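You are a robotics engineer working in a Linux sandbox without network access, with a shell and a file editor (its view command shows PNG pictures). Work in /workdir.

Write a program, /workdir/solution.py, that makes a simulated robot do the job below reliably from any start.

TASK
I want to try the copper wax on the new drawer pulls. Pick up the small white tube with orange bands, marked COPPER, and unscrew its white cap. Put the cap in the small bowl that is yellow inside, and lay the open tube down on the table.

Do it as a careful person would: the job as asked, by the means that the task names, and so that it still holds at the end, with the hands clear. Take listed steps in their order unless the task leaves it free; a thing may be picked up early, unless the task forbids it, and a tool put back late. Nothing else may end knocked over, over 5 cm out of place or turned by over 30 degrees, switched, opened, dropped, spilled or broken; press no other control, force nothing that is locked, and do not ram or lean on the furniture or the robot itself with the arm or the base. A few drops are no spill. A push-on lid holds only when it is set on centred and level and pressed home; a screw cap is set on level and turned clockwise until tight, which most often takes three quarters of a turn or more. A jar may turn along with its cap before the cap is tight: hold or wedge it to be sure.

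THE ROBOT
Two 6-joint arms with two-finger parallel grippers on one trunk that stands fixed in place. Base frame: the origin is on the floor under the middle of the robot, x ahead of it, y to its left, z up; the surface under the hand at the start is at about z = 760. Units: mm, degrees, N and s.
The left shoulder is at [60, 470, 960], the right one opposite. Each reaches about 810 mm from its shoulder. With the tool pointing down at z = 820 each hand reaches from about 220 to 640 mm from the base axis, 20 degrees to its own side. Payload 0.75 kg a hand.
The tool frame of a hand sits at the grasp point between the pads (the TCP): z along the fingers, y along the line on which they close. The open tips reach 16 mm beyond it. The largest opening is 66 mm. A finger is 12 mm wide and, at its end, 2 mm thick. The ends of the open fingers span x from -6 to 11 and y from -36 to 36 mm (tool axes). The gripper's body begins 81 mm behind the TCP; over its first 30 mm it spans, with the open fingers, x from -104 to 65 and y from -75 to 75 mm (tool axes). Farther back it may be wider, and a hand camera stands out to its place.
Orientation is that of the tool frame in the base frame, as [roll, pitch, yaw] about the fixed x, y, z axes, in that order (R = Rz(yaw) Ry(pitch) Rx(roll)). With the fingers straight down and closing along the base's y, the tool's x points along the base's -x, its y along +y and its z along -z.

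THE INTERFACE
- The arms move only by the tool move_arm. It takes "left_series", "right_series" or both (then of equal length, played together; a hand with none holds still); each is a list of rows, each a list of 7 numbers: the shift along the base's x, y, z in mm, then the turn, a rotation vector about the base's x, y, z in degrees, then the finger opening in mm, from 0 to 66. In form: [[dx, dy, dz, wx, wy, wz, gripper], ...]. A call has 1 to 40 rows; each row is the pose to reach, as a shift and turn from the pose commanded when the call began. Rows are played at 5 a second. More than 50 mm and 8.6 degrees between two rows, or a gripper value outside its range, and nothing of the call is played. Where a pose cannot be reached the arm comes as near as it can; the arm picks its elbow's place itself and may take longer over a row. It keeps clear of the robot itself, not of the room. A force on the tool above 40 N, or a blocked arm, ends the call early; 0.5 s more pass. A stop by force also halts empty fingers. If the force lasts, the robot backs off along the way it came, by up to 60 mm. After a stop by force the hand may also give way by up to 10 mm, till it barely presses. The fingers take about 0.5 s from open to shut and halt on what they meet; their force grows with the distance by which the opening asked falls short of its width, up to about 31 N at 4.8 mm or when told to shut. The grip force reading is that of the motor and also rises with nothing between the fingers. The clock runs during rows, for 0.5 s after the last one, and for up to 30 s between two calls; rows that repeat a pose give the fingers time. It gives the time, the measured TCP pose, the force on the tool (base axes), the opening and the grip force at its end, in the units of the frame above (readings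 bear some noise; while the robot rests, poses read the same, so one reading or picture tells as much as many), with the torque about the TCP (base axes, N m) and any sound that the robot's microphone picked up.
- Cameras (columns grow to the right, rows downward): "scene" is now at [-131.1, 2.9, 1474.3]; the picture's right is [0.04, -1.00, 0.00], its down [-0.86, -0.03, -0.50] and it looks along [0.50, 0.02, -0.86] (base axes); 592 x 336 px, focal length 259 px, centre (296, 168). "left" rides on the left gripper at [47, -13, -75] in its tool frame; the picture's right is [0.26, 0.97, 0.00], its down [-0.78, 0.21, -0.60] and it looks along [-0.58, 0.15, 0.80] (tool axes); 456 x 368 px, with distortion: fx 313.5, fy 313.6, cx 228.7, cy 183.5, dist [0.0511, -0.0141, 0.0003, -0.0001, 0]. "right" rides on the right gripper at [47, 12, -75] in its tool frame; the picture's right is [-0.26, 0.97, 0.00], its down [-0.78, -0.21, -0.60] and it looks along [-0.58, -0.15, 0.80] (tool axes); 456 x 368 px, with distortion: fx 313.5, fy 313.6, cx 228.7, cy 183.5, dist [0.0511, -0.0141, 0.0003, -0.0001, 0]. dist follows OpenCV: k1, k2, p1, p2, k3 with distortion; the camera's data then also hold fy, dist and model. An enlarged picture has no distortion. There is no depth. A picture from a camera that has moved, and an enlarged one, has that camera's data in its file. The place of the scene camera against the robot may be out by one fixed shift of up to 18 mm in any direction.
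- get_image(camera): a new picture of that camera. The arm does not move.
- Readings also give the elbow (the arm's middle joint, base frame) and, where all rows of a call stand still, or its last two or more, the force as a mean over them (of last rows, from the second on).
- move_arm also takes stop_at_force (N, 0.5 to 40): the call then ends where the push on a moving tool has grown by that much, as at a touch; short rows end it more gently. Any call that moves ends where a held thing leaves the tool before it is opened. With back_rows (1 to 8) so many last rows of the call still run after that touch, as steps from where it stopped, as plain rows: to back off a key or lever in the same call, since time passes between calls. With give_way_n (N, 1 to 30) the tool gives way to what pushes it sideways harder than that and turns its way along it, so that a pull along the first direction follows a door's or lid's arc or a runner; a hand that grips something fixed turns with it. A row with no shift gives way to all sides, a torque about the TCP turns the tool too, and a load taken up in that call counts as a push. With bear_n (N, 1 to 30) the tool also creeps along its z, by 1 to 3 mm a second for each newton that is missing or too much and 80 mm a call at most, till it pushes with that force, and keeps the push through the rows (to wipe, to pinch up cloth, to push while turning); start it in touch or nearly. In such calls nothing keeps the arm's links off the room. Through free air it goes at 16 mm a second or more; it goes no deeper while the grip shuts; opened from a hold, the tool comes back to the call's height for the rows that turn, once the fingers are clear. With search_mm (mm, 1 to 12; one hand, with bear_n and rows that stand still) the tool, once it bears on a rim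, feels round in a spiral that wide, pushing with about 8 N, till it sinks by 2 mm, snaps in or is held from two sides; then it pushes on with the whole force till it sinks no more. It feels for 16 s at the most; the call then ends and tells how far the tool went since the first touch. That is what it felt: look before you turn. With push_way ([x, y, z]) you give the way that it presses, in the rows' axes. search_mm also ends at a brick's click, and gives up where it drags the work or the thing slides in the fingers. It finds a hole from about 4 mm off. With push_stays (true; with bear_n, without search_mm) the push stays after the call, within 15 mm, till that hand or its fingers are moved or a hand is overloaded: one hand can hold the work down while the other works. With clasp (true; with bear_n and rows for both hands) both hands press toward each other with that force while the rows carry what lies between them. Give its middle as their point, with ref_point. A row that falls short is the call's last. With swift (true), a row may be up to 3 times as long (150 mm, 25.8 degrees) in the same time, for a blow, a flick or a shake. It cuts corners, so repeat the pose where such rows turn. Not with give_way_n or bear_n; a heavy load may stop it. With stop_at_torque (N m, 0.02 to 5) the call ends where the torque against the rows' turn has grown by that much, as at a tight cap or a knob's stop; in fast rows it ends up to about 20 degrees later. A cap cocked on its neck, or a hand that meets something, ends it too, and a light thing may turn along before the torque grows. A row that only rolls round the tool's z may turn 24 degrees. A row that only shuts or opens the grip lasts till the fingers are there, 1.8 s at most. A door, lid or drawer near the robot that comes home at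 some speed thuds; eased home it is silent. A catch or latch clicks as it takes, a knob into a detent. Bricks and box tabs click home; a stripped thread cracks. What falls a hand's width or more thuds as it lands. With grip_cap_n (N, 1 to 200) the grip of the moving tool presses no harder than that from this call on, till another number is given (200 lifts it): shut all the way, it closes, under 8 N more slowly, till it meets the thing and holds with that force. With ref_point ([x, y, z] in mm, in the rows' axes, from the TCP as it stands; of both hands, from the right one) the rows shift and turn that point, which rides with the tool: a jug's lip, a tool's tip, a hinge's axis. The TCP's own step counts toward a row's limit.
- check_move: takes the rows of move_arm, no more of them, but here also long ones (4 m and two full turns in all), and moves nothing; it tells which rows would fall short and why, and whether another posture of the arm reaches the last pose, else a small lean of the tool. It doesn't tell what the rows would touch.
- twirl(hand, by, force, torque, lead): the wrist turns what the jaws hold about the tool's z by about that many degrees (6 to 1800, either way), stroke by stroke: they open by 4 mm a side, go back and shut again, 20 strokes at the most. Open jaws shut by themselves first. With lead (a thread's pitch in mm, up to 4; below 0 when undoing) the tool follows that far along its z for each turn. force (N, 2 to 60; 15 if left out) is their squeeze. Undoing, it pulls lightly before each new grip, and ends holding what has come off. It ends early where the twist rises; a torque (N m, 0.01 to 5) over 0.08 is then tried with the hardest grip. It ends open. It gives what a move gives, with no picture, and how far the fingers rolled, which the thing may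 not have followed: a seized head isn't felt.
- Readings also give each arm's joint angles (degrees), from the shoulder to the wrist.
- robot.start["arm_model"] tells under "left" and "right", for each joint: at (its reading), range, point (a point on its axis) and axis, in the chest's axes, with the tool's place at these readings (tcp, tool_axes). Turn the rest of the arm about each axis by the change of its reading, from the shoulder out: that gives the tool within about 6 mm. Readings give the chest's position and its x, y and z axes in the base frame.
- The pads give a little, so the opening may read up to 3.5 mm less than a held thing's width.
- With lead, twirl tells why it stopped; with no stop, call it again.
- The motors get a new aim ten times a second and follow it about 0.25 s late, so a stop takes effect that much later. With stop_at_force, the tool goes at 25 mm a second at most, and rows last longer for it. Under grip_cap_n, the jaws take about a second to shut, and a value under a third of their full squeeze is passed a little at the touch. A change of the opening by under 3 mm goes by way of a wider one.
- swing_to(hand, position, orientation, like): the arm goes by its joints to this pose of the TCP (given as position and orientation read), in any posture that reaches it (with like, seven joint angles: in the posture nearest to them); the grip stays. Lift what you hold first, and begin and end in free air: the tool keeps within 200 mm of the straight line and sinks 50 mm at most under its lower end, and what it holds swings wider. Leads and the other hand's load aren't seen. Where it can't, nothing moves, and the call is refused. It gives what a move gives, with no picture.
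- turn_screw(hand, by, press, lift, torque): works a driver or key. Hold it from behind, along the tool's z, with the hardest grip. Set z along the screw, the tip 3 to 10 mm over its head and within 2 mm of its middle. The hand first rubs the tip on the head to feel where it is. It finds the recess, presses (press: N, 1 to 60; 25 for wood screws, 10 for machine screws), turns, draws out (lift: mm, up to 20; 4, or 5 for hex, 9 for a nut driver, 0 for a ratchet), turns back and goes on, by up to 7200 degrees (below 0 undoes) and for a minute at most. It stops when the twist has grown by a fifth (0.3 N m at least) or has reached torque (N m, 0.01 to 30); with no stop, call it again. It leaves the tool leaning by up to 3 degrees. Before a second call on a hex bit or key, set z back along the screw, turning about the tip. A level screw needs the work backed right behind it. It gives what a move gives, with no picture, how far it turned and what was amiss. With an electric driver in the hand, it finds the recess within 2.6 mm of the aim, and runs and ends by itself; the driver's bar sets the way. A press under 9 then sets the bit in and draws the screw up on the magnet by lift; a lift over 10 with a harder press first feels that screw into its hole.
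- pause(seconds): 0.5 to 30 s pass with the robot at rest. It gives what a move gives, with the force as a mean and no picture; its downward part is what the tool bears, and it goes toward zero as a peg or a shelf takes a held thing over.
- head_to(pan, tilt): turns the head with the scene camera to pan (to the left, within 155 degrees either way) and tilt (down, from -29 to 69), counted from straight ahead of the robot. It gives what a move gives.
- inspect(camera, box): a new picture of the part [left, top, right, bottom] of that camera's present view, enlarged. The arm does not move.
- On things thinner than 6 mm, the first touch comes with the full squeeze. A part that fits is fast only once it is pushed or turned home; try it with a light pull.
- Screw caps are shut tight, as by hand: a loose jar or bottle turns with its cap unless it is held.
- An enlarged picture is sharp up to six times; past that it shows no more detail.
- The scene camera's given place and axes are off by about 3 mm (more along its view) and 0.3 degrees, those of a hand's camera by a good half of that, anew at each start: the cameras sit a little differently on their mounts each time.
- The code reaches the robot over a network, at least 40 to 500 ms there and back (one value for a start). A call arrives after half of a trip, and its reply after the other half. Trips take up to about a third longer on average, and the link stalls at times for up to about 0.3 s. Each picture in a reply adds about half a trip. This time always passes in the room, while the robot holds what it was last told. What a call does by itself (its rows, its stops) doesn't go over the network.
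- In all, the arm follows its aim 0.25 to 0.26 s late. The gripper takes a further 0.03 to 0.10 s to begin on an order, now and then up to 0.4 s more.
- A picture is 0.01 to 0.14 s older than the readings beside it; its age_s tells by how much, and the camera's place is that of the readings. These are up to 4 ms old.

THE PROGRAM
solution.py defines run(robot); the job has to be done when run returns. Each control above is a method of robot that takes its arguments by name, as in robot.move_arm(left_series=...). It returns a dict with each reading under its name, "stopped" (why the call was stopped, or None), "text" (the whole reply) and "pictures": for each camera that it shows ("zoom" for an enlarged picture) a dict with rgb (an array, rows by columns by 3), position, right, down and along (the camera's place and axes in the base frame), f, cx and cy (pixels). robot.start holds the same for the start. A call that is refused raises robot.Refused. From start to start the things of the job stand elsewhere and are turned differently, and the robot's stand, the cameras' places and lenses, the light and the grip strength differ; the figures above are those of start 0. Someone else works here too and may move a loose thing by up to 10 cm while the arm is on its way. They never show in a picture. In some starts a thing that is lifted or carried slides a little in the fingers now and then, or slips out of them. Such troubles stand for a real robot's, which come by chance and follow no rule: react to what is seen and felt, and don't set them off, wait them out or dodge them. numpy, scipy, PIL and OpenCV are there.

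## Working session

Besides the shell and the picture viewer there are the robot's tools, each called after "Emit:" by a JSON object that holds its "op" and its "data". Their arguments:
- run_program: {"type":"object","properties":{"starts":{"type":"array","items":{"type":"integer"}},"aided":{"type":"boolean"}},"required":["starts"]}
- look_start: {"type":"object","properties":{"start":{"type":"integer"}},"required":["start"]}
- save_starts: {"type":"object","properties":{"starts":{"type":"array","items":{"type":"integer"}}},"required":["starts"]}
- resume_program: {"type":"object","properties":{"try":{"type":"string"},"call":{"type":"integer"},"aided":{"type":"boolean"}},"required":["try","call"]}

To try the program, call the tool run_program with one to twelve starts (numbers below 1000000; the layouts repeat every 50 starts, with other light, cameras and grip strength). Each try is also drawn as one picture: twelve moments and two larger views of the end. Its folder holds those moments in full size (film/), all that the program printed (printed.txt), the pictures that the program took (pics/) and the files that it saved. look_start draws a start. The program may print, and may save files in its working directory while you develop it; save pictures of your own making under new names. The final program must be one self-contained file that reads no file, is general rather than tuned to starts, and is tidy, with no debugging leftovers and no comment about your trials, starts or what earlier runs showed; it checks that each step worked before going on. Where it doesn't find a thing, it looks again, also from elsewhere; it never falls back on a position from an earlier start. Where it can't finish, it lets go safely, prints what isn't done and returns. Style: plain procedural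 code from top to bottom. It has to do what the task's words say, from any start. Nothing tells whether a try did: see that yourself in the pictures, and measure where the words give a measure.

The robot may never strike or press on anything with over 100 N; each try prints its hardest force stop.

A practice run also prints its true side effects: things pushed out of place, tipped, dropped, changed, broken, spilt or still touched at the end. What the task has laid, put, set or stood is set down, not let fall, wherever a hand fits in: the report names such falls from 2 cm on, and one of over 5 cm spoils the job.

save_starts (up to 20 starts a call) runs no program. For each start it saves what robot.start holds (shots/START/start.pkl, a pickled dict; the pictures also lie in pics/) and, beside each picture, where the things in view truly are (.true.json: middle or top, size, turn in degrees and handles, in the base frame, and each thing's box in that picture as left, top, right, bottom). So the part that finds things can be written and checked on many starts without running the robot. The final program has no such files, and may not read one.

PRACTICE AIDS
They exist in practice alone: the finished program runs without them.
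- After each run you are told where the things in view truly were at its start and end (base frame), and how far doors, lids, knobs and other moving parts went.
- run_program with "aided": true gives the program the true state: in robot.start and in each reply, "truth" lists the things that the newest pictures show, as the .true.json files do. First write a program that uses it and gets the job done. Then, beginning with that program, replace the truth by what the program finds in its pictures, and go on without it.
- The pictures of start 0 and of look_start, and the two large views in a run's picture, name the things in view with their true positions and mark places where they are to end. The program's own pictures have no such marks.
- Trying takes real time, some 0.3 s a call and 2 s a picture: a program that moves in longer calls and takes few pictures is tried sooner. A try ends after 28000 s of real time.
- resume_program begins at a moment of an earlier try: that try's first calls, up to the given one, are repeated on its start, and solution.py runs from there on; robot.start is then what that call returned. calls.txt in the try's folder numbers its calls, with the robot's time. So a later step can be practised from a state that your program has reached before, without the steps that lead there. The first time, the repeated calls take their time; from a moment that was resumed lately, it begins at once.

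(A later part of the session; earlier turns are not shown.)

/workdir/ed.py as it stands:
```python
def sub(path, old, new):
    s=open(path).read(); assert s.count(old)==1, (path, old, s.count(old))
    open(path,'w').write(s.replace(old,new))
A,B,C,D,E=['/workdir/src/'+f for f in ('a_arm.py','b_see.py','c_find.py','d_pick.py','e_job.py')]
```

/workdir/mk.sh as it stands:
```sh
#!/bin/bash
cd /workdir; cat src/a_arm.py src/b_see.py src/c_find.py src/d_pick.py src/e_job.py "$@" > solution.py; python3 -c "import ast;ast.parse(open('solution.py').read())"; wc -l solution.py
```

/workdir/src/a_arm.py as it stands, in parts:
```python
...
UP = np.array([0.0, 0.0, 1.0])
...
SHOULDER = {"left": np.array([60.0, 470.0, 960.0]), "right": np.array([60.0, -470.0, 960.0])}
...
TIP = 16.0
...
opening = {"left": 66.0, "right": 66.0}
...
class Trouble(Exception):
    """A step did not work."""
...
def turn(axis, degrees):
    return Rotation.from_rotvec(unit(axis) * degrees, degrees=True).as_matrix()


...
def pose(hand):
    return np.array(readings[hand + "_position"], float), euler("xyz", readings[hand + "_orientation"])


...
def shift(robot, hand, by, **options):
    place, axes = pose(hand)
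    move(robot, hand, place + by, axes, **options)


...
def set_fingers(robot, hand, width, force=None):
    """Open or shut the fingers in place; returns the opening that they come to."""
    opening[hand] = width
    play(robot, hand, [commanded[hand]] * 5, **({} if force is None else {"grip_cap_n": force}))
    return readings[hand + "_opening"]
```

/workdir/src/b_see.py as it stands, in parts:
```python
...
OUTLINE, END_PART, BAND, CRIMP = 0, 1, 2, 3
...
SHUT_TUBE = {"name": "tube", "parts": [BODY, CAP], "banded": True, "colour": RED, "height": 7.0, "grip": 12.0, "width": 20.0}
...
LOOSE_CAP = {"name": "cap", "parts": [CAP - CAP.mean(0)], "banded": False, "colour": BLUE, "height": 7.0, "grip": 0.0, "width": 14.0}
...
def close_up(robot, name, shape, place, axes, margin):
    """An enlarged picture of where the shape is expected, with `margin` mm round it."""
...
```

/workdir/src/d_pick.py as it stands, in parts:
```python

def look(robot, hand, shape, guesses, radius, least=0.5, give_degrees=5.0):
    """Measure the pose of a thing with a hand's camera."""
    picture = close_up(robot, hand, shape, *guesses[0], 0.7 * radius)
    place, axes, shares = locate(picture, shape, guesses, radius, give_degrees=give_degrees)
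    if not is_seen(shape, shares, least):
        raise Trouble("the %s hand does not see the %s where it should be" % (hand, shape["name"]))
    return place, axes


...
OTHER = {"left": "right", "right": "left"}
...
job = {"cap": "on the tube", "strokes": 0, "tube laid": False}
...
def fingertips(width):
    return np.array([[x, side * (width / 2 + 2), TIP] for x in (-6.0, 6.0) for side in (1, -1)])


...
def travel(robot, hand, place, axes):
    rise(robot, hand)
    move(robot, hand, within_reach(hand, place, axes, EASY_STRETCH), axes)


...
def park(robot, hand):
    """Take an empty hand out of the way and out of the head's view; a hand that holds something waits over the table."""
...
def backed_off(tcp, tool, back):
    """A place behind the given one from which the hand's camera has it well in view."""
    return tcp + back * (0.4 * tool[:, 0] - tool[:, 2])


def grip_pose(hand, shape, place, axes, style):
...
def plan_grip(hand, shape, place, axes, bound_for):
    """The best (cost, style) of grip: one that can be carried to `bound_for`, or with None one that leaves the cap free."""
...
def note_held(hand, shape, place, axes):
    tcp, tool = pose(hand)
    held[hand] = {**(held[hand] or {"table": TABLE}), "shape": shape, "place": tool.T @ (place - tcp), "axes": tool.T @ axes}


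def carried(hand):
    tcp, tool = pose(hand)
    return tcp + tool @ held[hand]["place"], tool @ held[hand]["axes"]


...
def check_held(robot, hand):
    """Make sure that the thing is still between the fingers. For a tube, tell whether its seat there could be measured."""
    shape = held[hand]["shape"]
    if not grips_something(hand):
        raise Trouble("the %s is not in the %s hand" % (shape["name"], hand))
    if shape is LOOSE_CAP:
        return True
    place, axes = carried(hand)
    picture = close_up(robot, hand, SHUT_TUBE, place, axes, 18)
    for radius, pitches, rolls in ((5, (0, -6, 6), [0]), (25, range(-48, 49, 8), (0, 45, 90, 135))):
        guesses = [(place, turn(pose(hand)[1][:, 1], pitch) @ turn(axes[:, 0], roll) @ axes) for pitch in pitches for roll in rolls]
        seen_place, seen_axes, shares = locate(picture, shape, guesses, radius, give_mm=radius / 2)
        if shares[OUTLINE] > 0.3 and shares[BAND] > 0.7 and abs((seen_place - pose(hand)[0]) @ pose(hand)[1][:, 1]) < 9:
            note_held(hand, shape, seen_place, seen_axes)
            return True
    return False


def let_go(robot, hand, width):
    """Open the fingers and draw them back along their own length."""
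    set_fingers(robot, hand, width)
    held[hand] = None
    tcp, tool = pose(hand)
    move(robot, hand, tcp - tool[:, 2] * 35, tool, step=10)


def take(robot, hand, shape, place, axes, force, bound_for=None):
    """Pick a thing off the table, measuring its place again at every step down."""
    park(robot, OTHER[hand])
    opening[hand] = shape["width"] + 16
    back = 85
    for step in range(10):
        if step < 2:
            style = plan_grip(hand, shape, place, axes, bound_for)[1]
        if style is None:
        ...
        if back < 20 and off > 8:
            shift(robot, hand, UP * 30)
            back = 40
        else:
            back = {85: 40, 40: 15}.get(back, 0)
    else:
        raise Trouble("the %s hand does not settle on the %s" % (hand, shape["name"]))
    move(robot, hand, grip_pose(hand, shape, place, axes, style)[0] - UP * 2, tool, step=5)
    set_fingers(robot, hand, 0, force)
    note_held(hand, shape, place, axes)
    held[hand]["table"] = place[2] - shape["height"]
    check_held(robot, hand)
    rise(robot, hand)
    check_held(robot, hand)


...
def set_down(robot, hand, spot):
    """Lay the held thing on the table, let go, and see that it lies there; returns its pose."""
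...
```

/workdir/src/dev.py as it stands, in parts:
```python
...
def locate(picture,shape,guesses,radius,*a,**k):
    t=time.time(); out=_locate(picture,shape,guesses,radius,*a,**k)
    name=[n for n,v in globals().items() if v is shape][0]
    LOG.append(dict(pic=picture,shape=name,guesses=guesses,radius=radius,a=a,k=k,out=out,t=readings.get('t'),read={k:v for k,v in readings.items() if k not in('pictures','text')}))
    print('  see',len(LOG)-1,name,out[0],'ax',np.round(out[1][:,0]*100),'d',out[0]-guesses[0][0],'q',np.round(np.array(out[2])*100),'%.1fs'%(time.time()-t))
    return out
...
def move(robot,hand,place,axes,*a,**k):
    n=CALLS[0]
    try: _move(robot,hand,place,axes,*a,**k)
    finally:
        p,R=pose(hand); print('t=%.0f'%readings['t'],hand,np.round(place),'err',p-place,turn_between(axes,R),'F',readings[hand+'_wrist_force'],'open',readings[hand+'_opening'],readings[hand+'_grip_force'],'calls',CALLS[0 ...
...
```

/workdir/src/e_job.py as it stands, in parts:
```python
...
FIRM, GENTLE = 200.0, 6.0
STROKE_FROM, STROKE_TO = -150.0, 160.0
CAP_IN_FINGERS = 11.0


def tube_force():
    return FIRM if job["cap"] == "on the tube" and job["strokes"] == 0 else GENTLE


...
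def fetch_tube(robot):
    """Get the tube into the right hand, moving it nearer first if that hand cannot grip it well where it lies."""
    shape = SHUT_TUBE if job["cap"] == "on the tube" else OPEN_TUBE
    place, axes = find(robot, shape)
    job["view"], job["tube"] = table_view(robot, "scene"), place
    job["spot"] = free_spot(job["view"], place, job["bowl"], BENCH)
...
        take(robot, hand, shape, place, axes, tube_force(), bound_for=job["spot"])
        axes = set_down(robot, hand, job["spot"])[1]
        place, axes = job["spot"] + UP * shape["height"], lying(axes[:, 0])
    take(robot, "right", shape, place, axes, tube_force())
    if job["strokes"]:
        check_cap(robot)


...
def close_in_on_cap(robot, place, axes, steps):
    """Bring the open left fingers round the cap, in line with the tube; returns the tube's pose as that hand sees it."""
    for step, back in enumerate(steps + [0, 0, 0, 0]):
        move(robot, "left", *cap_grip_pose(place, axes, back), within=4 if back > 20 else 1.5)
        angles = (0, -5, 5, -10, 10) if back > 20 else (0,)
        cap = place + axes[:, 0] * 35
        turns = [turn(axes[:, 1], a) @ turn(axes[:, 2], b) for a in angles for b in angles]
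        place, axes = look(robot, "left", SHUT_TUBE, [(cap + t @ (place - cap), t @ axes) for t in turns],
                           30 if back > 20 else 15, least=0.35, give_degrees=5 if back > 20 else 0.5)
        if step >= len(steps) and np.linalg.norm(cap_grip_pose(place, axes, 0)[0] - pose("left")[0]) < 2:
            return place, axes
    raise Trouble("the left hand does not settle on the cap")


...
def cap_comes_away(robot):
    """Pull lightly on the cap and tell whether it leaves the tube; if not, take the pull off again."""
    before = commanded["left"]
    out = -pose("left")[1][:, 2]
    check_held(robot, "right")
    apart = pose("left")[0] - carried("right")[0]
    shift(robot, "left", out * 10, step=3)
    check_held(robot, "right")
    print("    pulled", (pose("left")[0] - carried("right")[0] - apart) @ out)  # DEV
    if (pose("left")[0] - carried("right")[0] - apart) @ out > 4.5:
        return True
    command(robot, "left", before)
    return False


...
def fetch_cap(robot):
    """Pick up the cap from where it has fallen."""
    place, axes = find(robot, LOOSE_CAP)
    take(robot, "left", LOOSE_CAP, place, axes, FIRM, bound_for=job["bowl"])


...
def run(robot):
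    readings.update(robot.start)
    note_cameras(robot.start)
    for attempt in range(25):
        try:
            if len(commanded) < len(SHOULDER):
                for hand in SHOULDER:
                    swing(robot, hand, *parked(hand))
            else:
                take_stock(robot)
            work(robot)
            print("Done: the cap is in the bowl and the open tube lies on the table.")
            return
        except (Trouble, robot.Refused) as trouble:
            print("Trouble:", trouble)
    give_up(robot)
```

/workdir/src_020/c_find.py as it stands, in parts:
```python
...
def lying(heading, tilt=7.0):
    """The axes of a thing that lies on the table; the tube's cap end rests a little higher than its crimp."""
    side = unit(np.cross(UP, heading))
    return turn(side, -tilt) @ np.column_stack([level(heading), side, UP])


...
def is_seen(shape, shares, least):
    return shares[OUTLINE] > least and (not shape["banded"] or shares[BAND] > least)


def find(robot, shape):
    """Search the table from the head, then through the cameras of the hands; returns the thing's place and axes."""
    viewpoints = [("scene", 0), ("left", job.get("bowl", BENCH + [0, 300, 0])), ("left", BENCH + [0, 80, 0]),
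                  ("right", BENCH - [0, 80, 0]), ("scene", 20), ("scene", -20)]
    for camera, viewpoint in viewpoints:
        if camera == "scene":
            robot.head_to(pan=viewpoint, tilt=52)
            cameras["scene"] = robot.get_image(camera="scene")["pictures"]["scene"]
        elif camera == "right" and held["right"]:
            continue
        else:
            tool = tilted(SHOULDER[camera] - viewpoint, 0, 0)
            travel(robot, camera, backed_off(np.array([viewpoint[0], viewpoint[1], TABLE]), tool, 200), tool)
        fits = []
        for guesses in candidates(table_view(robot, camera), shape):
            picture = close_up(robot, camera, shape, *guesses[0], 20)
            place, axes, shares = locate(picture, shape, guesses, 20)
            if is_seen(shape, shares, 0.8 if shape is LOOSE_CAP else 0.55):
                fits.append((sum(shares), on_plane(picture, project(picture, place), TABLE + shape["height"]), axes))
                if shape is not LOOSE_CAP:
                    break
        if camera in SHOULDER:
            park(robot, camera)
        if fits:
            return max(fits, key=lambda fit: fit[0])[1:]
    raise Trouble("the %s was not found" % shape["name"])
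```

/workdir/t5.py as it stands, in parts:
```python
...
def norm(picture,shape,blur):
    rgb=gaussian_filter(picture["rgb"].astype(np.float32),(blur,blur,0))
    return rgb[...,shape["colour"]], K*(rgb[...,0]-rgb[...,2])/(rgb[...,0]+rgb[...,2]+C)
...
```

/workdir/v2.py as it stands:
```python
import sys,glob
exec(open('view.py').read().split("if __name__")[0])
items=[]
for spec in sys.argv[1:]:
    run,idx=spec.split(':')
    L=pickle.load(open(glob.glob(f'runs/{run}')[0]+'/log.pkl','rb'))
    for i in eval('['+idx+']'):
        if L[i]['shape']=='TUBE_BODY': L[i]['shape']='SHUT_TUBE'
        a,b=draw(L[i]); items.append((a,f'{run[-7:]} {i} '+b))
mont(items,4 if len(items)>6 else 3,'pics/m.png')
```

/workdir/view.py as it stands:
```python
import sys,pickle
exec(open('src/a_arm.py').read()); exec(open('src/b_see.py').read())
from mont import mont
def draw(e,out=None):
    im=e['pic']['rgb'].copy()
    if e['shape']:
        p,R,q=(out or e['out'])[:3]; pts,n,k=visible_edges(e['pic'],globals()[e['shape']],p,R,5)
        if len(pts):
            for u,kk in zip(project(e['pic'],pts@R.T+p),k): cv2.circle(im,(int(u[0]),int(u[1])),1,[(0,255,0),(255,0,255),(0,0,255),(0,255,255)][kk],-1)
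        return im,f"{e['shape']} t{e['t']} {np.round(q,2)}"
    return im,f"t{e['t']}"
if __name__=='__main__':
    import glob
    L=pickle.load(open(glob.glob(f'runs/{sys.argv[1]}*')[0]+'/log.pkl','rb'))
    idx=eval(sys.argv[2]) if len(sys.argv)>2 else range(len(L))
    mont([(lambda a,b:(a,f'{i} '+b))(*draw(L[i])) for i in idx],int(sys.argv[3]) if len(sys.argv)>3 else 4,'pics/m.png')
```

```bash
cd /workdir && python3 - <<'EOF'
from ed import *
s=open(D).read()
a=s.index("    place, axes = carried(hand)\n    picture = close_up(robot, hand, SHUT_TUBE"); b=s.index("def let_go")
s=s[:a]+'''    (place, axes), (tcp, tool) = carried(hand), pose(hand)
    picture = close_up(robot, hand, SHUT_TUBE, place, axes, 18)
    for radius, pitches, rolls in ((5, (0, -8, 8), (0, -20, 20)), (20, range(-30, 31, 10), range(0, 180, 30))):
        guesses = [(place, turn(tool[:, 1], pitch) @ turn(axes[:, 0], roll) @ axes) for pitch in pitches for roll in rolls]
        seen_place, seen_axes, shares = locate(picture, shape, guesses, radius, give_mm=radius / 2)
        off_the_pads = np.linalg.norm(np.cross(seen_place - tcp - tool[:, 2] * TIP / 2, seen_axes[:, 0]))
        if shares[OUTLINE] > 0.3 and shares[BAND] > 0.65 and off_the_pads < 10:
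            note_held(hand, shape, seen_place, seen_axes)
            return True
    return False


'''+s[b:]
a=s.index("def take(robot"); b=s.index("    set_fingers(robot, hand, 0, force)")
s=s[:a]+'''def planned_style(hand, shape, place, axes, bound_for):
    style = plan_grip(hand, shape, place, axes, bound_for)[1]
    if style is None:
        raise Trouble("the %s hand cannot reach the %s" % (hand, shape["name"]))
    return style


def look_again(robot, hand, shape, place, axes, radius):
    return look(robot, hand, shape, [(place, turn(UP, degrees) @ axes) for degrees in (0, -7, 7)], radius)


def look_from_above(robot, hand, shape, place, axes, bound_for):
    """Bring a hand over the thing, its fingers wide apart so as not to hide it, and measure the thing's pose."""
    park(robot, OTHER[hand])
    opening[hand] = 66
    tcp, tool = grip_pose(hand, shape, place, axes, planned_style(hand, shape, place, axes, bound_for))
    travel(robot, hand, backed_off(tcp, tool, 85), tool)
    try:
        return look_again(robot, hand, shape, place, axes, 45)
    except Trouble:
        travel(robot, hand, backed_off(tcp, tool, 130) + tool[:, 0] * 30, tool)
        return look_again(robot, hand, shape, place, axes, 60)


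def take(robot, hand, shape, place, axes, force, bound_for=None):
    """Pick a thing off the table from above, measuring its place again at every step down."""
    style = planned_style(hand, shape, place, axes, bound_for)
    opening[hand] = shape["width"] + 16
    back = 40
    for step in range(9):
        tcp, tool = grip_pose(hand, shape, place, axes, style)
        move(robot, hand, backed_off(tcp, tool, back), tool, within=4 if back > 20 else 2, step=15)
        place, axes = look_again(robot, hand, shape, place, axes, 45 if back > 20 else 20)
        tcp, tool = grip_pose(hand, shape, place, axes, style)
        off = backed_off(tcp, tool, back) - pose(hand)[0]
        if back == 0 and np.linalg.norm(off * [1, 1, 0.5]) < 2 + step / 3:
            break
        if back < 20 and np.linalg.norm(off) > 8:
            shift(robot, hand, UP * 30)
            back = 40
        else:
            back = 15 if back > 20 else 0
    else:
        raise Trouble("the %s hand does not settle on the %s" % (hand, shape["name"]))
    move(robot, hand, tcp - UP * 2, tool, step=5)
'''+s[b:]
open(D,'w').write(s)
sub(D,"for x in (-6.0, 6.0) for side","for x in (-6.0, 10.0) for side")
sub(D,"def look(robot, hand, shape, guesses, radius, least=0.5,","def look(robot, hand, shape, guesses, radius, least=0.55,")
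sub(C,'''    return shares[OUTLINE] > least and (not shape["banded"] or shares[BAND] > least)''','''    return np.mean(shares) > least and shares[BAND] > least / 2 if shape["banded"] else shares[OUTLINE] > least''')
sub(C,"is_seen(shape, shares, 0.8 if shape is LOOSE_CAP else 0.55)","is_seen(shape, shares, {\"bowl\": 0.55, \"tube\": 0.65, \"cap\": 0.8}[shape[\"name\"]])")
sub(E,"least=0.35, give","least=0.5, give")
sub(E,"@ out > 4.5","@ out > 5.5")
sub(E,'''    if plan_grip("right", shape, place, axes, None)[0] > 7:
        hand = min(SHOULDER, key=lambda side: plan_grip(side, shape, place, axes, job["spot"])[0])
        take(robot, hand, shape, place, axes, tube_force(), bound_for=job["spot"])
        axes = set_down(robot, hand, job["spot"])[1]
        place, axes = job["spot"] + UP * shape["height"], lying(axes[:, 0])
''','''    if plan_grip("right", shape, place, axes, None)[0] <= EASY_GRIP:
        place, axes = look_from_above(robot, "right", shape, place, axes, None)
    if plan_grip("right", shape, place, axes, None)[0] > EASY_GRIP:
        hand = min(SHOULDER, key=lambda side: plan_grip(side, shape, place, axes, job["spot"])[0])
        place, axes = look_from_above(robot, hand, shape, place, axes, job["spot"])
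        take(robot, hand, shape, place, axes, tube_force(), job["spot"])
        heading = set_down(robot, hand, job["spot"])[1][:, 0]
        place, axes = look_from_above(robot, "right", shape, job["spot"] + UP * shape["height"], lying(heading), None)
''')
sub(E,"CAP_IN_FINGERS = 11.0\n","CAP_IN_FINGERS = 11.0\nEASY_GRIP = 8.0\n")
sub(E,'''    place, axes = find(robot, LOOSE_CAP)
    take(robot, "left", LOOSE_CAP, place, axes, FIRM, bound_for=job["bowl"])''','''    place, axes = look_from_above(robot, "left", LOOSE_CAP, *find(robot, LOOSE_CAP), job["bowl"])
    take(robot, "left", LOOSE_CAP, place, axes, FIRM, job["bowl"])''')
EOF
cat >> src/dev.py <<'EOF'
ATTEMPTS=8
EOF
python3 - <<'EOF'
from ed import *
sub(E,"for attempt in range(25):","for attempt in range(ATTEMPTS):")
sub(E,"EASY_GRIP = 8.0\n","EASY_GRIP = 8.0\nATTEMPTS = 25\n")
EOF
./mk.sh src/dev.py
```

```text
1083 solution.py
```

Emit:
{"op": "run_program", "data": {"starts": [12,15,18,21,24,25,26,27,28,29,30,31]}}

```text
start 12: the program ran to its end; ended at 239 s after 148 calls; force stops 0; side effects: none; picture: runs/025_start12/film.png
truly, at the start (base frame, mm): copper wax tube middle [412.0, 27.0, 767.0], turned -135.0 degrees; small bowl middle [458.0, 248.0, 783.0], turned -27.0 degrees; tube cap middle [385.0, 53.0, 772.0], turned -135.0 degrees; empty sleeve middle [560.0, -228.0, 761.0]; pull sleeve middle [620.0, -43.0, 770.0]; wrapped cup pull middle [622.0, -54.0, 772.0], turned 100.0 degrees; pull sleeve middle [627.0, 132.0, 770.0]; wrapped cup pull middle [630.0, 143.0, 772.0], turned -110.0 degrees; cup pull middle [620.0, 268.0, 771.0], turned 10.0 degrees
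truly, at the end (base frame, mm): copper wax tube middle [421.0, -70.0, 767.0], turned -142.0 degrees; small bowl middle [458.0, 248.0, 783.0], turned -27.0 degrees; tube cap middle [452.0, 249.0, 774.0], turned -3.0 degrees; empty sleeve middle [560.0, -228.0, 761.0]; cross screwdriver middle [600.0, -550.0, 775.0], turned -80.0 degrees; cup pull middle [620.0, 268.0, 771.0], turned 10.0 degrees
Done: the cap is in the bowl and the open tube lies on the table. x1

start 15: the program ran to its end; ended at 227 s after 139 calls; force stops 0; side effects: none; picture: runs/025_start15/film.png
truly, at the start (base frame, mm): copper wax tube middle [512.0, -73.0, 767.0], turned -135.0 degrees; small bowl middle [550.0, 158.0, 783.0], turned -22.0 degrees; empty sleeve middle [660.0, -328.0, 761.0]; pull sleeve middle [727.0, 32.0, 770.0]; wrapped cup pull middle [730.0, 43.0, 772.0], turned -110.0 degrees; cup pull middle [720.0, 168.0, 771.0], turned 10.0 degrees
truly, at the end (base frame, mm): copper wax tube middle [423.0, -64.0, 767.0], turned -141.0 degrees; small bowl middle [550.0, 158.0, 783.0], turned -22.0 degrees; tube cap middle [546.0, 160.0, 774.0], turned -22.0 degrees; empty sleeve middle [660.0, -328.0, 761.0]
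Done: the cap is in the bowl and the open tube lies on the table. x1

start 18: the program ran to its end; ended at 669 s after 360 calls; force stops 0; side effects: none; picture: runs/025_start18/film.png
truly, at the start (base frame, mm): copper wax tube middle [462.0, -23.0, 767.0], turned -135.0 degrees; small bowl middle [454.0, 208.0, 783.0], turned -106.0 degrees; tube cap middle [435.0, 3.0, 772.0], turned -135.0 degrees; empty sleeve middle [610.0, -278.0, 761.0]; pull sleeve middle [670.0, -93.0, 770.0]; wrapped cup pull middle [672.0, -104.0, 772.0], turned 100.0 degrees; pull sleeve middle [677.0, 82.0, 770.0]; wrapped cup pull middle [680.0, 93.0, 772.0], turned -110.0 degrees; cup pull middle [670.0, 218.0, 771.0], turned 10.0 degrees
truly, at the end (base frame, mm): copper wax tube middle [423.0, -60.0, 767.0], turned 35.0 degrees; small bowl middle [454.0, 208.0, 783.0], turned -106.0 degrees; tube cap middle [463.0, 211.0, 774.0], turned 130.0 degrees; empty sleeve middle [610.0, -278.0, 761.0]
Trouble: the tube is not in the right hand x1
Trouble: the left hand has missed the cap x1
Trouble: the left hand does not see the cap where it should be x6
Not done: the cap is not in the bowl. x1
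Not done: the open tube is not known to be laid down. x1

start 21: the program ran to its end; ended at 248 s after 143 calls; force stops 0; side effects: none; picture: runs/025_start21/film.png
truly, at the start (base frame, mm): copper wax tube middle [512.0, -23.0, 767.0], turned -135.0 degrees; small bowl middle [527.0, 188.0, 783.0], turned 165.0 degrees; tube cap middle [485.0, 3.0, 772.0], turned -135.0 degrees; empty sleeve middle [660.0, -278.0, 761.0]; pull sleeve middle [720.0, -93.0, 770.0]; wrapped cup pull middle [722.0, -104.0, 772.0], turned 100.0 degrees
truly, at the end (base frame, mm): copper wax tube middle [419.0, -60.0, 767.0], turned -145.0 degrees; small bowl middle [527.0, 188.0, 783.0], turned 165.0 degrees; tube cap middle [525.0, 192.0, 774.0], turned -4.0 degrees; empty sleeve middle [660.0, -278.0, 761.0]
Done: the cap is in the bowl and the open tube lies on the table. x1

start 24: the program ran to its end; ended at 208 s after 132 calls; force stops 0; side effects: none; picture: runs/025_start24/film.png
truly, at the start (base frame, mm): copper wax tube middle [462.0, -23.0, 767.0], turned -135.0 degrees; small bowl middle [501.0, 150.0, 783.0], turned 167.0 degrees; tube cap middle [435.0, 3.0, 772.0], turned -135.0 degrees; cup pull middle [670.0, 218.0, 771.0], turned 10.0 degrees; wrapped cup pull middle [680.0, 93.0, 772.0], turned -110.0 degrees; pull sleeve middle [677.0, 82.0, 770.0]; empty sleeve middle [610.0, -278.0, 761.0]; pull sleeve middle [670.0, -93.0, 770.0]; wrapped cup pull middle [672.0, -104.0, 772.0], turned 100.0 degrees; cup pull middle [736.0, 309.0, 771.0], turned -168.0 degrees
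truly, at the end (base frame, mm): copper wax tube middle [420.0, -63.0, 767.0], turned -144.0 degrees; small bowl middle [501.0, 150.0, 783.0], turned 167.0 degrees; tube cap middle [500.0, 149.0, 774.0], turned -13.0 degrees; empty sleeve middle [610.0, -278.0, 761.0]
Done: the cap is in the bowl and the open tube lies on the table. x1

start 25: the program ran to its end; ended at 209 s after 130 calls; force stops 0; side effects: none; picture: runs/025_start25/film.png
truly, at the start (base frame, mm): copper wax tube middle [462.0, 27.0, 767.0], turned -135.0 degrees; small bowl middle [420.0, 180.0, 783.0], turned -159.0 degrees; empty sleeve middle [610.0, -228.0, 761.0]; pull sleeve middle [670.0, -43.0, 770.0]; wrapped cup pull middle [672.0, -54.0, 772.0], turned 100.0 degrees
truly, at the end (base frame, mm): copper wax tube middle [422.0, -63.0, 767.0], turned -146.0 degrees; small bowl middle [420.0, 180.0, 783.0], turned -159.0 degrees; tube cap middle [423.0, 182.0, 774.0], turned -32.0 degrees; empty sleeve middle [610.0, -228.0, 761.0]; cross screwdriver middle [650.0, -550.0, 775.0], turned -80.0 degrees
Done: the cap is in the bowl and the open tube lies on the table. x1

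start 26: the program ran to its end; ended at 514 s after 364 calls; force stops 0; side effects: none; picture: runs/025_start26/film.png
truly, at the start (base frame, mm): copper wax tube middle [412.0, -23.0, 767.0], turned -135.0 degrees; small bowl middle [453.0, 121.0, 783.0], turned 178.0 degrees; tube cap middle [385.0, 3.0, 772.0], turned -135.0 degrees; pull sleeve middle [627.0, 82.0, 770.0]; wrapped cup pull middle [630.0, 93.0, 772.0], turned -110.0 degrees; cup pull middle [619.0, 218.0, 771.0], turned 10.0 degrees; pull sleeve middle [620.0, -93.0, 770.0]; wrapped cup pull middle [622.0, -104.0, 772.0], turned 100.0 degrees; empty sleeve middle [560.0, -278.0, 761.0]
truly, at the end (base frame, mm): copper wax tube middle [427.0, -59.0, 767.0], turned -142.0 degrees; small bowl middle [453.0, 121.0, 783.0], turned 178.0 degrees; empty sleeve middle [560.0, -278.0, 761.0]; cross screwdriver middle [600.0, -600.0, 775.0], turned -80.0 degrees; cup pull middle [619.0, 218.0, 771.0], turned 10.0 degrees
Trouble: the left hand does not see the cap where it should be x1
Trouble: the left hand cannot reach the cap x2
Trouble: the left hand does not see the cap where it should be x1
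Trouble: the cap was not found x1
Trouble: the left hand cannot reach the cap x3
Not done: the cap is not in the bowl. x1
Not done: the open tube is not known to be laid down. x1

start 27: the program ran to its end; ended at 176 s after 113 calls; force stops 0; side effects: none; picture: runs/025_start27/film.png
truly, at the start (base frame, mm): copper wax tube middle [412.0, -73.0, 767.0], turned -135.0 degrees; small bowl middle [417.0, 94.0, 783.0], turned 62.0 degrees; tube cap middle [385.0, -47.0, 772.0], turned -135.0 degrees; empty sleeve middle [560.0, -328.0, 761.0]; cup pull middle [620.0, 168.0, 771.0], turned 10.0 degrees; wrapped cup pull middle [622.0, -154.0, 772.0], turned 100.0 degrees; wrapped cup pull middle [630.0, 43.0, 772.0], turned -110.0 degrees; pull sleeve middle [619.0, -143.0, 770.0]; pull sleeve middle [627.0, 32.0, 770.0]; pull sleeve middle [732.0, -300.0, 770.0]; cup pull middle [686.0, 259.0, 771.0], turned -168.0 degrees; wrapped cup pull middle [743.0, -297.0, 772.0], turned -165.0 degrees
truly, at the end (base frame, mm): copper wax tube middle [425.0, -63.0, 767.0], turned -148.0 degrees; small bowl middle [417.0, 94.0, 783.0], turned 62.0 degrees; empty sleeve middle [560.0, -328.0, 761.0]; tube cap middle [424.0, 91.0, 774.0], turned -40.0 degrees; cross screwdriver middle [600.0, -650.0, 775.0], turned -80.0 degrees
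Done: the cap is in the bowl and the open tube lies on the table. x1

start 28: the program ran to its end; ended at 472 s after 295 calls; force stops 5, the hardest at 40 N; side effects: none; picture: runs/025_start28/film.png
truly, at the start (base frame, mm): copper wax tube middle [512.0, -73.0, 767.0], turned -135.0 degrees; small bowl middle [494.0, 218.0, 783.0], turned 155.0 degrees; empty sleeve middle [660.0, -328.0, 761.0]; pull sleeve middle [719.0, -143.0, 770.0]; wrapped cup pull middle [722.0, -154.0, 772.0], turned 100.0 degrees; pull sleeve middle [727.0, 32.0, 770.0]; wrapped cup pull middle [730.0, 43.0, 772.0], turned -110.0 degrees; cup pull middle [720.0, 168.0, 771.0], turned 10.0 degrees
truly, at the end (base frame, mm): copper wax tube middle [425.0, -62.0, 767.0], turned -137.0 degrees; small bowl middle [494.0, 218.0, 783.0], turned 155.0 degrees; tube cap middle [489.0, 219.0, 774.0], turned -21.0 degrees; empty sleeve middle [660.0, -328.0, 761.0]
Trouble: the right hand was stopped: stopped in row 1 (right hand): the force on the tool passed its limit at 40 N (the  x1
Trouble: the right hand was stopped: stopped in row 3 (right hand): the force on the tool passed its limit at 40 N (the  x1
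Trouble: the right hand was stopped: stopped in row 5 (right hand): the force on the tool passed its limit at 40 N (the  x1
Trouble: the right hand was stopped: stopped in row 3 (right hand): the force on the tool passed its limit at 40 N (the  x2
Trouble: the left hand does not see the tube where it should be x1
Done: the cap is in the bowl and the open tube lies on the table. x1

start 29: the program ran to its end; ended at 253 s after 138 calls; force stops 0; side effects: none; picture: runs/025_start29/film.png
truly, at the start (base frame, mm): copper wax tube middle [462.0, -73.0, 767.0], turned -135.0 degrees; small bowl middle [480.0, 65.0, 783.0], turned -124.0 degrees; tube cap middle [435.0, -47.0, 772.0], turned -135.0 degrees; wrapped cup pull middle [680.0, 43.0, 772.0], turned -110.0 degrees; pull sleeve middle [677.0, 32.0, 770.0]; cup pull middle [670.0, 168.0, 771.0], turned 10.0 degrees; empty sleeve middle [610.0, -328.0, 761.0]; pull sleeve middle [669.0, -143.0, 770.0]
truly, at the end (base frame, mm): copper wax tube middle [420.0, -68.0, 767.0], turned -146.0 degrees; small bowl middle [480.0, 65.0, 783.0], turned -124.0 degrees; empty sleeve middle [610.0, -328.0, 761.0]; tube cap middle [478.0, 66.0, 774.0], turned -39.0 degrees
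Trouble: the right hand was stopped: stopped in row 10 (right hand): the held thing left the tool x1
Done: the cap is in the bowl and the open tube lies on the table. x1

start 30: the program ran to its end; ended at 229 s after 133 calls; force stops 0; side effects: none; picture: runs/025_start30/film.png
truly, at the start (base frame, mm): copper wax tube middle [462.0, 27.0, 767.0], turned -135.0 degrees; small bowl middle [444.0, 272.0, 783.0], turned -31.0 degrees; tube cap middle [435.0, 53.0, 772.0], turned -135.0 degrees; cup pull middle [670.0, 268.0, 771.0], turned 10.0 degrees; wrapped cup pull middle [680.0, 143.0, 772.0], turned -110.0 degrees; pull sleeve middle [677.0, 132.0, 770.0]; empty sleeve middle [610.0, -228.0, 761.0]; pull sleeve middle [670.0, -43.0, 770.0]; wrapped cup pull middle [672.0, -54.0, 772.0], turned 100.0 degrees
truly, at the end (base frame, mm): copper wax tube middle [423.0, -62.0, 767.0], turned -139.0 degrees; small bowl middle [444.0, 272.0, 783.0], turned -31.0 degrees; tube cap middle [436.0, 273.0, 774.0], turned -15.0 degrees; empty sleeve middle [610.0, -228.0, 761.0]; cross screwdriver middle [650.0, -550.0, 775.0], turned -80.0 degrees
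Done: the cap is in the bowl and the open tube lies on the table. x1

start 31: the program ran to its end; ended at 495 s after 338 calls; force stops 2, the hardest at 40 N; side effects: none; picture: runs/025_start31/film.png
truly, at the start (base frame, mm): copper wax tube middle [512.0, -73.0, 767.0], turned -135.0 degrees; small bowl middle [411.0, 221.0, 783.0], turned 66.0 degrees; cup pull middle [720.0, 168.0, 771.0], turned 10.0 degrees; wrapped cup pull middle [730.0, 43.0, 772.0], turned -110.0 degrees; pull sleeve middle [727.0, 32.0, 770.0]
truly, at the end (base frame, mm): copper wax tube middle [416.0, -63.0, 767.0], turned -142.0 degrees; small bowl middle [409.0, 214.0, 783.0], turned 66.0 degrees; tube cap middle [411.0, 213.0, 774.0], turned -9.0 degrees; empty sleeve middle [660.0, -328.0, 761.0]
Trouble: the right hand was stopped: stopped in row 3 (right hand): the force on the tool passed its limit at 40 N (the  x2
Trouble: the left hand does not see the cap where it should be x2
Trouble: the cap was not found x1
Done: the cap is in the bowl and the open tube lies on the table. x1
```

```bash
cd /workdir
T(){ grep -v "stops so far" runs/025_start$1/trace.txt | grep -B$2 -A$3 -m$4 "^Trouble" | sed 's/; the commanded.*//' | cut -c1-150; }; echo == 26; T 26 14 26 1; echo == 31;  T 31 3 1 2; grep -B16 -A12 -m1 "not see the cap" runs/025_start31/trace.txt | grep -v "stops so" | cut -c1-150
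```

```text
== 26
    check_cap off
    check_held True left [-0.   0.  11.6] [ -0.   0. 100.] [ -0. 100.   0.]
t=120 right [ 421. -190.  870.] err [ 0.2 -0.2 -1.9] [-0.1  0.   0.1] F [15.6, 6.0, -7.8] open 20.6 5.1 calls 1
t=126 left [419. 137. 909.] err [ 0.4 -0.5  1.2] [-0.1 -0.2 -0.1] F [-13.4, 11.8, -2.8] open 14.1 33.1 calls 1
  see 23 BOWL [455.9 126.  806.8] ax [ -3.  -5. 100.] d [ 1.9 21.9  0.8] q [73.  0.  0.] 0.7s
t=130 left [436. 143. 854.] err [-0.4 -0.3  0.2] [ 0.  -0.1 -0.3] F [-4.0, 4.0, -0.5] open 14.2 33.0 calls 2
  see 24 BOWL [453.5 124.1 805.3] ax [ -2.  -5. 100.] d [-2.4 -1.9 -1.5] q [62.  0.  0.] 0.2s
t=134 left [454. 124. 788.] err [-0.3  2.1  1.3] [ 0.  -0.  -0.1] F [3.4, -2.0, -0.9] open 14.2 32.7 calls 2
    check_held True left [-0.   0.  11.6] [ -0.   0. 100.] [ -0. 100.   0.]
    set_fingers ('left', 26, None, 26.0, 0.1)
t=138 left [453. 126. 824.] err [-0.1  0.  -2.9] [ 0.2  0.2 -0.1] F [-0.2, -0.3, -7.8] open 26.0 0.1 calls 1
t=139 left [432. 143. 858.] err [ 0.5  1.1 -1.1] [ 0.1  0.  -0.1] F [8.8, -7.6, -4.6] open 26.0 0.0 calls 1
  see 25 BOWL [453.4 123.9 805.2] ax [ -2.  -5. 100.] d [-0.1 -0.2 -0.1] q [71.  0.  0.] 0.4s
  see 26 LOOSE_CAP [465.7 119.7 754.1] ax [31. 94. 18.] d [ 12.5  -6.5 -23.5] q [46.  0.  0.] 1.4s
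Trouble: the left hand does not see the cap where it should be
   STOCK t 139.0 off {'left': None, 'right': 'tube'}
    set_fingers ('left', 36, None, 35.8, 0.0)
t=147 left [432. 144. 893.] err [-0.7  0.3 -1.3] [ 0.2  0.2 -0.1] F [-0.4, -1.4, -9.1] open 35.8 0.2 calls 1
t=151 left [ 300.  400. 1000.] err [ 0.7 -0.2  1.5] [ 0.1 -0.4 -0.3] F [10.6, -4.6, 0.6] open 35.8 0.1 calls 1
  see 29 OPEN_TUBE [ 421.1 -192.6  859.8] ax [-35.  54.  77.] d [-0.1  0.5 -1.1] q [77. 86. 99.] 1.1s
    check_held True right [-11.5  -0.3   6. ] [99.3  2.8 11.6] [  0.2 -97.6  21.6]
  capfit 30 [79.  0. 98.]
  capfit 31 [77. 87. 99.]
    check_cap off
  see 32 BOWL [451.6 103.7 808.7] ax [ -2.   0. 100.] d [ 6.4 -4.   3.7] q [83.  0.  0.] 0.2s
  see 33 LOOSE_CAP [ 605.5 -256.3  763.2] ax [46. 88.  7.] d [ 6.   2.7 -3.8] q [49.  0.  0.] 1.7s
  see 34 LOOSE_CAP [ 650.8 -312.7  772.4] ax [  6.  -4. 100.] d [-6.1  2.3  5.4] q [82.  0.  0.] 1.0s
  see 35 LOOSE_CAP [595.4 -88.4 759.1] ax [-12.  99.  -5.] d [ -2.4 -15.2  -7.9] q [45.  0.  0.] 1.0s
  see 36 LOOSE_CAP [ 618.9 -170.4  764.5] ax [-18.  98.   2.] d [-2.8 -2.8 -2.5] q [59.  0.  0.] 1.0s
  see 37 LOOSE_CAP [ 648.1 -169.2  769.1] ax [-22.  97. -11.] d [-0.4 -6.1  2.1] q [50.  0.  0.] 1.4s
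  see 38 LOOSE_CAP [ 507.7 -267.2  765.5] ax [-46.  89.   1.] d [-2.4 17.5 -1.5] q [30.  0.  0.] 1.1s
  see 39 LOOSE_CAP [ 618.3 -100.3  768.4] ax [16. 99.  3.] d [3.4 2.7 1.4] q [45.  0.  0.] 1.0s
  see 40 LOOSE_CAP [ 212.9 -163.5  763.8] ax [  5. 100.  -6.] d [ -4.4 -16.7  -3.2] q [25.  0.  0.] 1.3s
    plan_grip ('left', inf, None)
Trouble: the left hand cannot reach the cap
   STOCK t 151.5 off {'left': None, 'right': 'tube'}
  see 43 OPEN_TUBE [ 421.4 -192.7  861.5] ax [-36.  54.  77.] d [-0.2 -0.1  0.2] q [78. 86. 99.] 1.4s
    check_held True right [-11.3  -0.5   5.9] [99.3  2.7 11.5] [  0.1 -97.5  22.1]
  capfit 44 [79.  0. 98.]
  capfit 45 [78. 87. 99.]
    check_cap off
== 31
t=25 right [488. -55. 821.] err [-0.7  0.7  0.6] [ 0. -0. -0.] F [17.5, 18.0, 1.1] open 35.9 0.1 calls 2
  see 4 SHUT_TUBE [510.5 -73.8 769.7] ax [-69.  71.  15.] d [ 1.3 -0.5 -0.1] q [100. 100. 100.] 1.5s
t=32 right [497. -62. 796.] err [1.  0.3 5. ] [ 0.2 -0.1  0.2] F [-23.9, -22.3, -0.6] open 35.9 0.1 calls 5
Trouble: the right hand was stopped: stopped in row 3 (right hand): the force on the tool passed its limit at 40 N (the readings are from after the st
   STOCK t 32.3 on the tube {'left': None, 'right': None}
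--
t=67 right [489. -55. 821.] err [ 0.1 -0.2  4.8] [ 0.1 -0.   0.1] F [11.8, 11.8, 1.3] open 36.0 0.0 calls 2
  see 11 SHUT_TUBE [510.5 -73.5 768.4] ax [-69.  71.  15.] d [ 1.3  0.1 -1.4] q [100. 100.  99.] 0.9s
t=72 right [497. -61. 795.] err [-0.6 -1.  -4.1] [-0.3  0.   0. ] F [9.1, 8.7, -0.5] open 36.0 0.1 calls 3
Trouble: the right hand was stopped: stopped in row 3 (right hand): the force on the tool passed its limit at 40 N (the readings are from after the st
   STOCK t 72.4 on the tube {'left': None, 'right': None}
t=267 left [392. 231. 853.] err [ 2.  -0.5  2.5] [-0.4 -0.3 -0.1] F [0.5, 0.1, 0.6] open 13.1 33.0 calls 2
  see 47 BOWL [412.8 218.2 804.2] ax [ -4.   1. 100.] d [-0.4  2.2 -1.7] q [59.  0.  0.] 0.2s
t=271 left [413. 218. 787.] err [ 0.6 -0.6  1.5] [-0.4 -0.3 -0.1] F [5.0, -2.8, -1.0] open 13.1 32.8 calls 2
    check_held True left [-0.  -0.  11.6] [  0.  -0. 100.] [ -0. 100.  -0.]
    set_fingers ('left', 26, None, 26.1, 0.0)
t=275 left [413. 218. 823.] err [ 0.  -0.1 -2.8] [ 0.2  0.2 -0.1] F [1.3, -0.9, -10.2] open 26.1 0.0 calls 1
t=276 left [390. 234. 857.] err [ 0.2 -0.3 -1.9] [-0.1 -0.1  0. ] F [9.3, -6.6, -6.8] open 26.1 0.0 calls 1
  see 48 BOWL [412.3 218.2 804.5] ax [ -4.   1. 100.] d [-0.5  0.   0.3] q [71.  0.  0.] 0.1s
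  see 49 LOOSE_CAP [419.3 211.4 772. ] ax [40. 90. 14.] d [ 5.8 -6.1 -4.7] q [44.  0.  0.] 0.9s
Trouble: the left hand does not see the cap where it should be
   STOCK t 276.4 off {'left': None, 'right': 'tube'}
    set_fingers ('left', 36, None, 35.9, 0.0)
t=284 left [389. 235. 891.] err [ 0.4 -0.  -0.9] [ 0.1  0.2 -0. ] F [0.3, -1.6, -8.5] open 35.9 0.0 calls 1
t=286 left [ 300.  400. 1000.] err [0.2 0.6 1.5] [-0.  -0.1 -0.2] F [13.6, -4.9, 1.2] open 35.9 0.1 calls 1
  see 52 OPEN_TUBE [ 421.  -191.9  857.3] ax [-35.  58.  74.] d [-0.4 -0.  -0.5] q [ 80.  85. 100.] 1.1s
    check_held True right [-13.4  -0.1   8.6] [98.3  4.7 17.5] [ 11.5 -90.9 -40.1]
  capfit 53 [ 79.   2. 100.]
  capfit 54 [ 78.  65. 100.]
    check_cap off
```

```bash
cd /workdir && T(){ grep -v "stops so far" runs/025_start$1/trace.txt | grep -B$2 -A$3 -m$4 "^Trouble" | sed 's/; the commanded.*//' | cut -c1-150; }; echo == 18; grep -B12 -A3 -m1 "missed the cap" runs/025_start18/trace.txt | cut -c1-150;  grep -B16 -A16 -m1 "not see the cap" runs/025_start18/trace.txt | cut -c1-150; echo == 28; T 28 3 0 6
```

```text
== 18
  see 26 SHUT_TUBE [447.4 -33.9 841.8] ax [-39.  92.   4.] d [-0.  -0.1  0.3] q [ 67. 100.  92.] 0.9s
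    check_held True right [-10.1   1.    3.9] [98.6  0.6 16.9] [ -5.5 -93.2  35.7]
t=177 right [421. -59. 870.] err [ 1.1 -1.1 -1.7] [-0.2 -0.4  0. ] F [-8.1, -4.9, -1.5] open 19.2 32.9 calls 2
  see 27 SHUT_TUBE [422.4 -59.7 857.5] ax [-33.  48.  81.] d [-0.8  0.9  0. ] q [ 70. 100. 100.] 0.8s
    check_held True right [-9.6  0.9  5. ] [98.4  0.6 17.5] [ -5.6 -93.7  34.6]
t=186 left [383.  -2. 911.] err [ 2.1 -2.5  2.5] [-1.  -0.9  0.1] F [7.6, -12.2, -0.4] open 35.7 0.1 calls 3
  see 28 SHUT_TUBE [424.3 -64.5 862.1] ax [-36.  43.  83.] d [ 1.9 -4.8  4.6] q [ 69. 100. 100.] 1.6s
t=193 left [401. -36. 916.] err [1.1 0.5 0.1] [-0.  -0.5  0.1] F [3.5, -3.8, 0.4] open 35.7 0.1 calls 3
  see 29 SHUT_TUBE [423.9 -65.2 861.4] ax [-36.  43.  83.] d [-0.4 -0.7 -0.7] q [62. 96. 98.] 0.3s
t=200 left [406. -44. 902.] err [0.7 0.3 1.1] [ 0.1 -0.3  0.4] F [1.7, 0.0, -0.3] open 35.7 0.1 calls 5
  see 30 SHUT_TUBE [423.6 -65.  861.4] ax [-36.  43.  83.] d [-0.3  0.2  0. ] q [62. 96. 98.] 0.3s
    set_fingers ('left', 0, 200.0, 0.1, 25.5)
Trouble: the left hand has missed the cap
   STOCK t 208.3 on the tube {'left': 'tube', 'right': 'tube'}
    set_fingers ('left', 36, None, 36.1, 0.1)
t=216 left [395. -30. 942.] err [ 1.9 -1.3 -1.7] [ 1.7  1.3 -0.1] F [13.0, -17.3, -2.8] open 36.1 0.2 calls 1
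  capfit 49 [72.  2. 98.]
  capfit 50 [71. 60. 98.]
    check_cap off
    check_held True left [-0.   0.  11.6] [  0.   0. 100.] [  0. 100.   0.]
t=340 right [ 421. -190.  870.] err [ 1.4  0.5 -1.8] [-0.  -0.1 -0.2] F [16.4, 5.8, -9.4] open 19.1 6.4 calls 1
t=347 left [404. 228. 909.] err [ 1.3 -0.5 -0.2] [-0.1 -0.2 -0.1] F [13.5, -10.2, -3.4] open 13.4 33.1 calls 1
  see 51 BOWL [455.7 208.8 806.3] ax [ -2.   0. 100.] d [12.9  8.8  0.3] q [66.  0.  0.] 0.2s
t=351 left [434. 223. 854.] err [ 1.  -0.3  2.4] [-0.2 -0.6  0. ] F [6.0, -4.1, -1.5] open 13.4 33.1 calls 2
  see 52 BOWL [455.  207.5 804.7] ax [ -2.   0. 100.] d [-0.7 -1.3 -1.6] q [62.  0.  0.] 0.1s
t=356 left [455. 208. 787.] err [0.6 1.  1.7] [ 0.  -0.4 -0.1] F [2.5, -1.6, -0.7] open 13.4 33.1 calls 2
    check_held True left [-0.   0.  11.6] [  0.   0. 100.] [  0. 100.   0.]
    set_fingers ('left', 26, None, 26.3, 0.1)
t=361 left [456. 209. 824.] err [-0.6  0.6 -3.7] [0.3 0.5 0.1] F [-1.4, 1.1, -9.7] open 26.3 0.1 calls 1
t=362 left [432. 223. 857.] err [ 1.3  0.2 -1.7] [ 0.1 -0.4  0.1] F [14.8, -8.8, -6.0] open 26.3 0.1 calls 1
  see 53 BOWL [455.1 207.7 804.8] ax [ -2.   0. 100.] d [0.  0.1 0.1] q [71.  0.  0.] 0.2s
  see 54 LOOSE_CAP [468.  209.5 770.9] ax [ 44.  89. -13.] d [12.4  1.  -6.5] q [48.  0.  0.] 1.5s
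Trouble: the left hand does not see the cap where it should be
   STOCK t 362.3 off {'left': None, 'right': 'tube'}
    set_fingers ('left', 36, None, 36.3, 0.2)
t=372 left [431. 223. 892.] err [ 0.1  0.4 -1.9] [ 0.4  0.4 -0. ] F [0.3, 0.5, -8.8] open 36.3 0.1 calls 1
t=376 left [ 300.  400. 1000.] err [ 0.4 -0.1  1.4] [ 0.1 -0.5  0. ] F [12.6, -4.1, 0.9] open 36.3 0.1 calls 1
  see 57 OPEN_TUBE [ 422.  -190.   862.2] ax [-35.  55.  76.] d [-0.4  0.3 -0.5] q [69. 83. 98.] 1.3s
    check_held True right [-10.5   0.7   4.2] [94.6  2.7 32.3] [-12.1 -89.5  42.9]
  capfit 58 [73.  0. 98.]
  capfit 59 [71. 80. 98.]
    check_cap off
  see 60 BOWL [437.5 198.1 812.4] ax [ -1.  -1. 100.] d [-1.2 -8.   7.4] q [85.  0.  0.] 0.3s
  see 61 LOOSE_CAP [246.1 283.3 766.9] ax [ -4. 100.   6.] d [-2.9  7.5 -0.1] q [27.  0.  0.] 1.5s
  see 62 LOOSE_CAP [216.7 127.8 771.1] ax [99. 12. -1.] d [ 4.2 -4.4  4.1] q [36.  0.  0.] 1.8s
  see 63 LOOSE_CAP [463.8 207.5 761.4] ax [98. 22. -2.] d [ 2.7  0.6 -5.6] q [100.   0.   0.] 1.4s
  see 64 LOOSE_CAP [244.8 174.3 768.9] ax [ -8. 100.  -3.] d [ -0.  -11.3   1.9] q [33.  0.  0.] 1.7s
  see 65 LOOSE_CAP [210.5 163.8 765. ] ax [96. 27.  1.] d [-5.9  0.4 -2. ] q [43.  0.  0.] 2.1s
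  see 66 LOOSE_CAP [689.3  97.  773.6] ax [ 42.  90. -10.] d [6.9 0.8 6.6] q [22.  0.  0.] 1.4s
== 28
t=34 right [502. -64. 779.] err [ 1.4  1.2 -0. ] [ 0.1 -0.1 -0.1] F [15.8, 14.4, -1.0] open 35.9 0.2 calls 2
  see 6 SHUT_TUBE [510.5 -73.7 767.8] ax [-64.  75.  17.] d [ 0.4 -0.5  0.2] q [100. 100. 100.] 2.8s
t=37 right [503. -65. 777.] err [0.4 0.9 0.7] [ 0.1 -0.2 -0. ] F [28.1, 26.4, -2.9] open 35.9 0.0 calls 1
Trouble: the right hand was stopped: stopped in row 1 (right hand): the force on the tool passed its limit at 40 N (the readings are from after the st
--
t=80 right [496. -60. 794.] err [-0.1 -0.3  1.4] [-0.1  0.1  0.2] F [14.8, 14.5, -0.6] open 36.3 0.1 calls 3
  see 13 SHUT_TUBE [509.7 -73.9 767.6] ax [-64.  75.  18.] d [ 1.4 -0.8  0.5] q [100. 100.  99.] 0.7s
t=85 right [502. -65. 779.] err [ 0.8  0.1 -1.1] [ 0.1 -0.2 -0.1] F [-4.3, -4.9, -0.2] open 36.3 0.1 calls 3
Trouble: the right hand was stopped: stopped in row 3 (right hand): the force on the tool passed its limit at 40 N (the readings are from after the st
--
t=121 right [488. -53. 819.] err [3.  0.7 2.6] [ 0.2 -0.4  0.1] F [-13.6, -12.2, -4.1] open 36.0 0.1 calls 2
  see 19 SHUT_TUBE [508.1 -72.5 767.3] ax [-64.  75.  18.] d [ 0.8  0.9 -0.5] q [100. 100.  99.] 1.7s
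t=127 right [496. -59. 794.] err [ 2.7 -0.   1.2] [ 0.  -0.4 -0.1] F [7.4, 5.9, 0.1] open 36.0 0.1 calls 3
Trouble: the right hand was stopped: stopped in row 5 (right hand): the force on the tool passed its limit at 40 N (the readings are from after the st
--
    set_fingers ('right', 36, None, 36.0, 0.0)
t=134 right [497. -60. 830.] err [ 0.5 -0.2 -5.8] [-0.1  0.1 -0. ] F [18.1, 17.4, -5.5] open 36.0 0.0 calls 1
t=136 right [481. -76. 850.] err [ 15.   13.5 -15.2] [ 0.1 -0.4  0. ] F [-24.7, -23.9, -1.0] open 36.0 0.1 calls 1
Trouble: the right hand was stopped: stopped in row 3 (right hand): the force on the tool passed its limit at 40 N (the readings are from after the st
--
t=181 right [502. -65. 779.] err [3.  1.8 2.1] [ 0.1 -0.2  0.2] F [-23.4, -20.2, 1.3] open 36.0 0.1 calls 2
  see 29 SHUT_TUBE [510.3 -73.5 767.7] ax [-64.  75.  17.] d [0.6 0.1 0.2] q [100. 100. 100.] 1.2s
t=183 right [502. -65. 779.] err [ 2.   0.2 -0.7] [ 0.  -0.4  0.1] F [-21.5, -20.6, -0.6] open 36.0 0.0 calls 1
Trouble: the right hand was stopped: stopped in row 3 (right hand): the force on the tool passed its limit at 40 N (the readings are from after the st
--
    check_held True right [-10.6  -0.6   9.2] [99.9  0.1  4.9] [ -0.7 -98.9  15.1]
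t=300 left [381.  -1. 911.] err [-1.9 -2.   0.5] [0.3 0.2 0. ] F [0.8, 1.2, -2.7] open 36.0 0.0 calls 2
  see 51 SHUT_TUBE [421.  -44.7 841.5] ax [-45.  45.  77.] d [ -0.2  13.3 -15.4] q [ 56. 100.  10.] 1.9s
Trouble: the left hand does not see the tube where it should be
```

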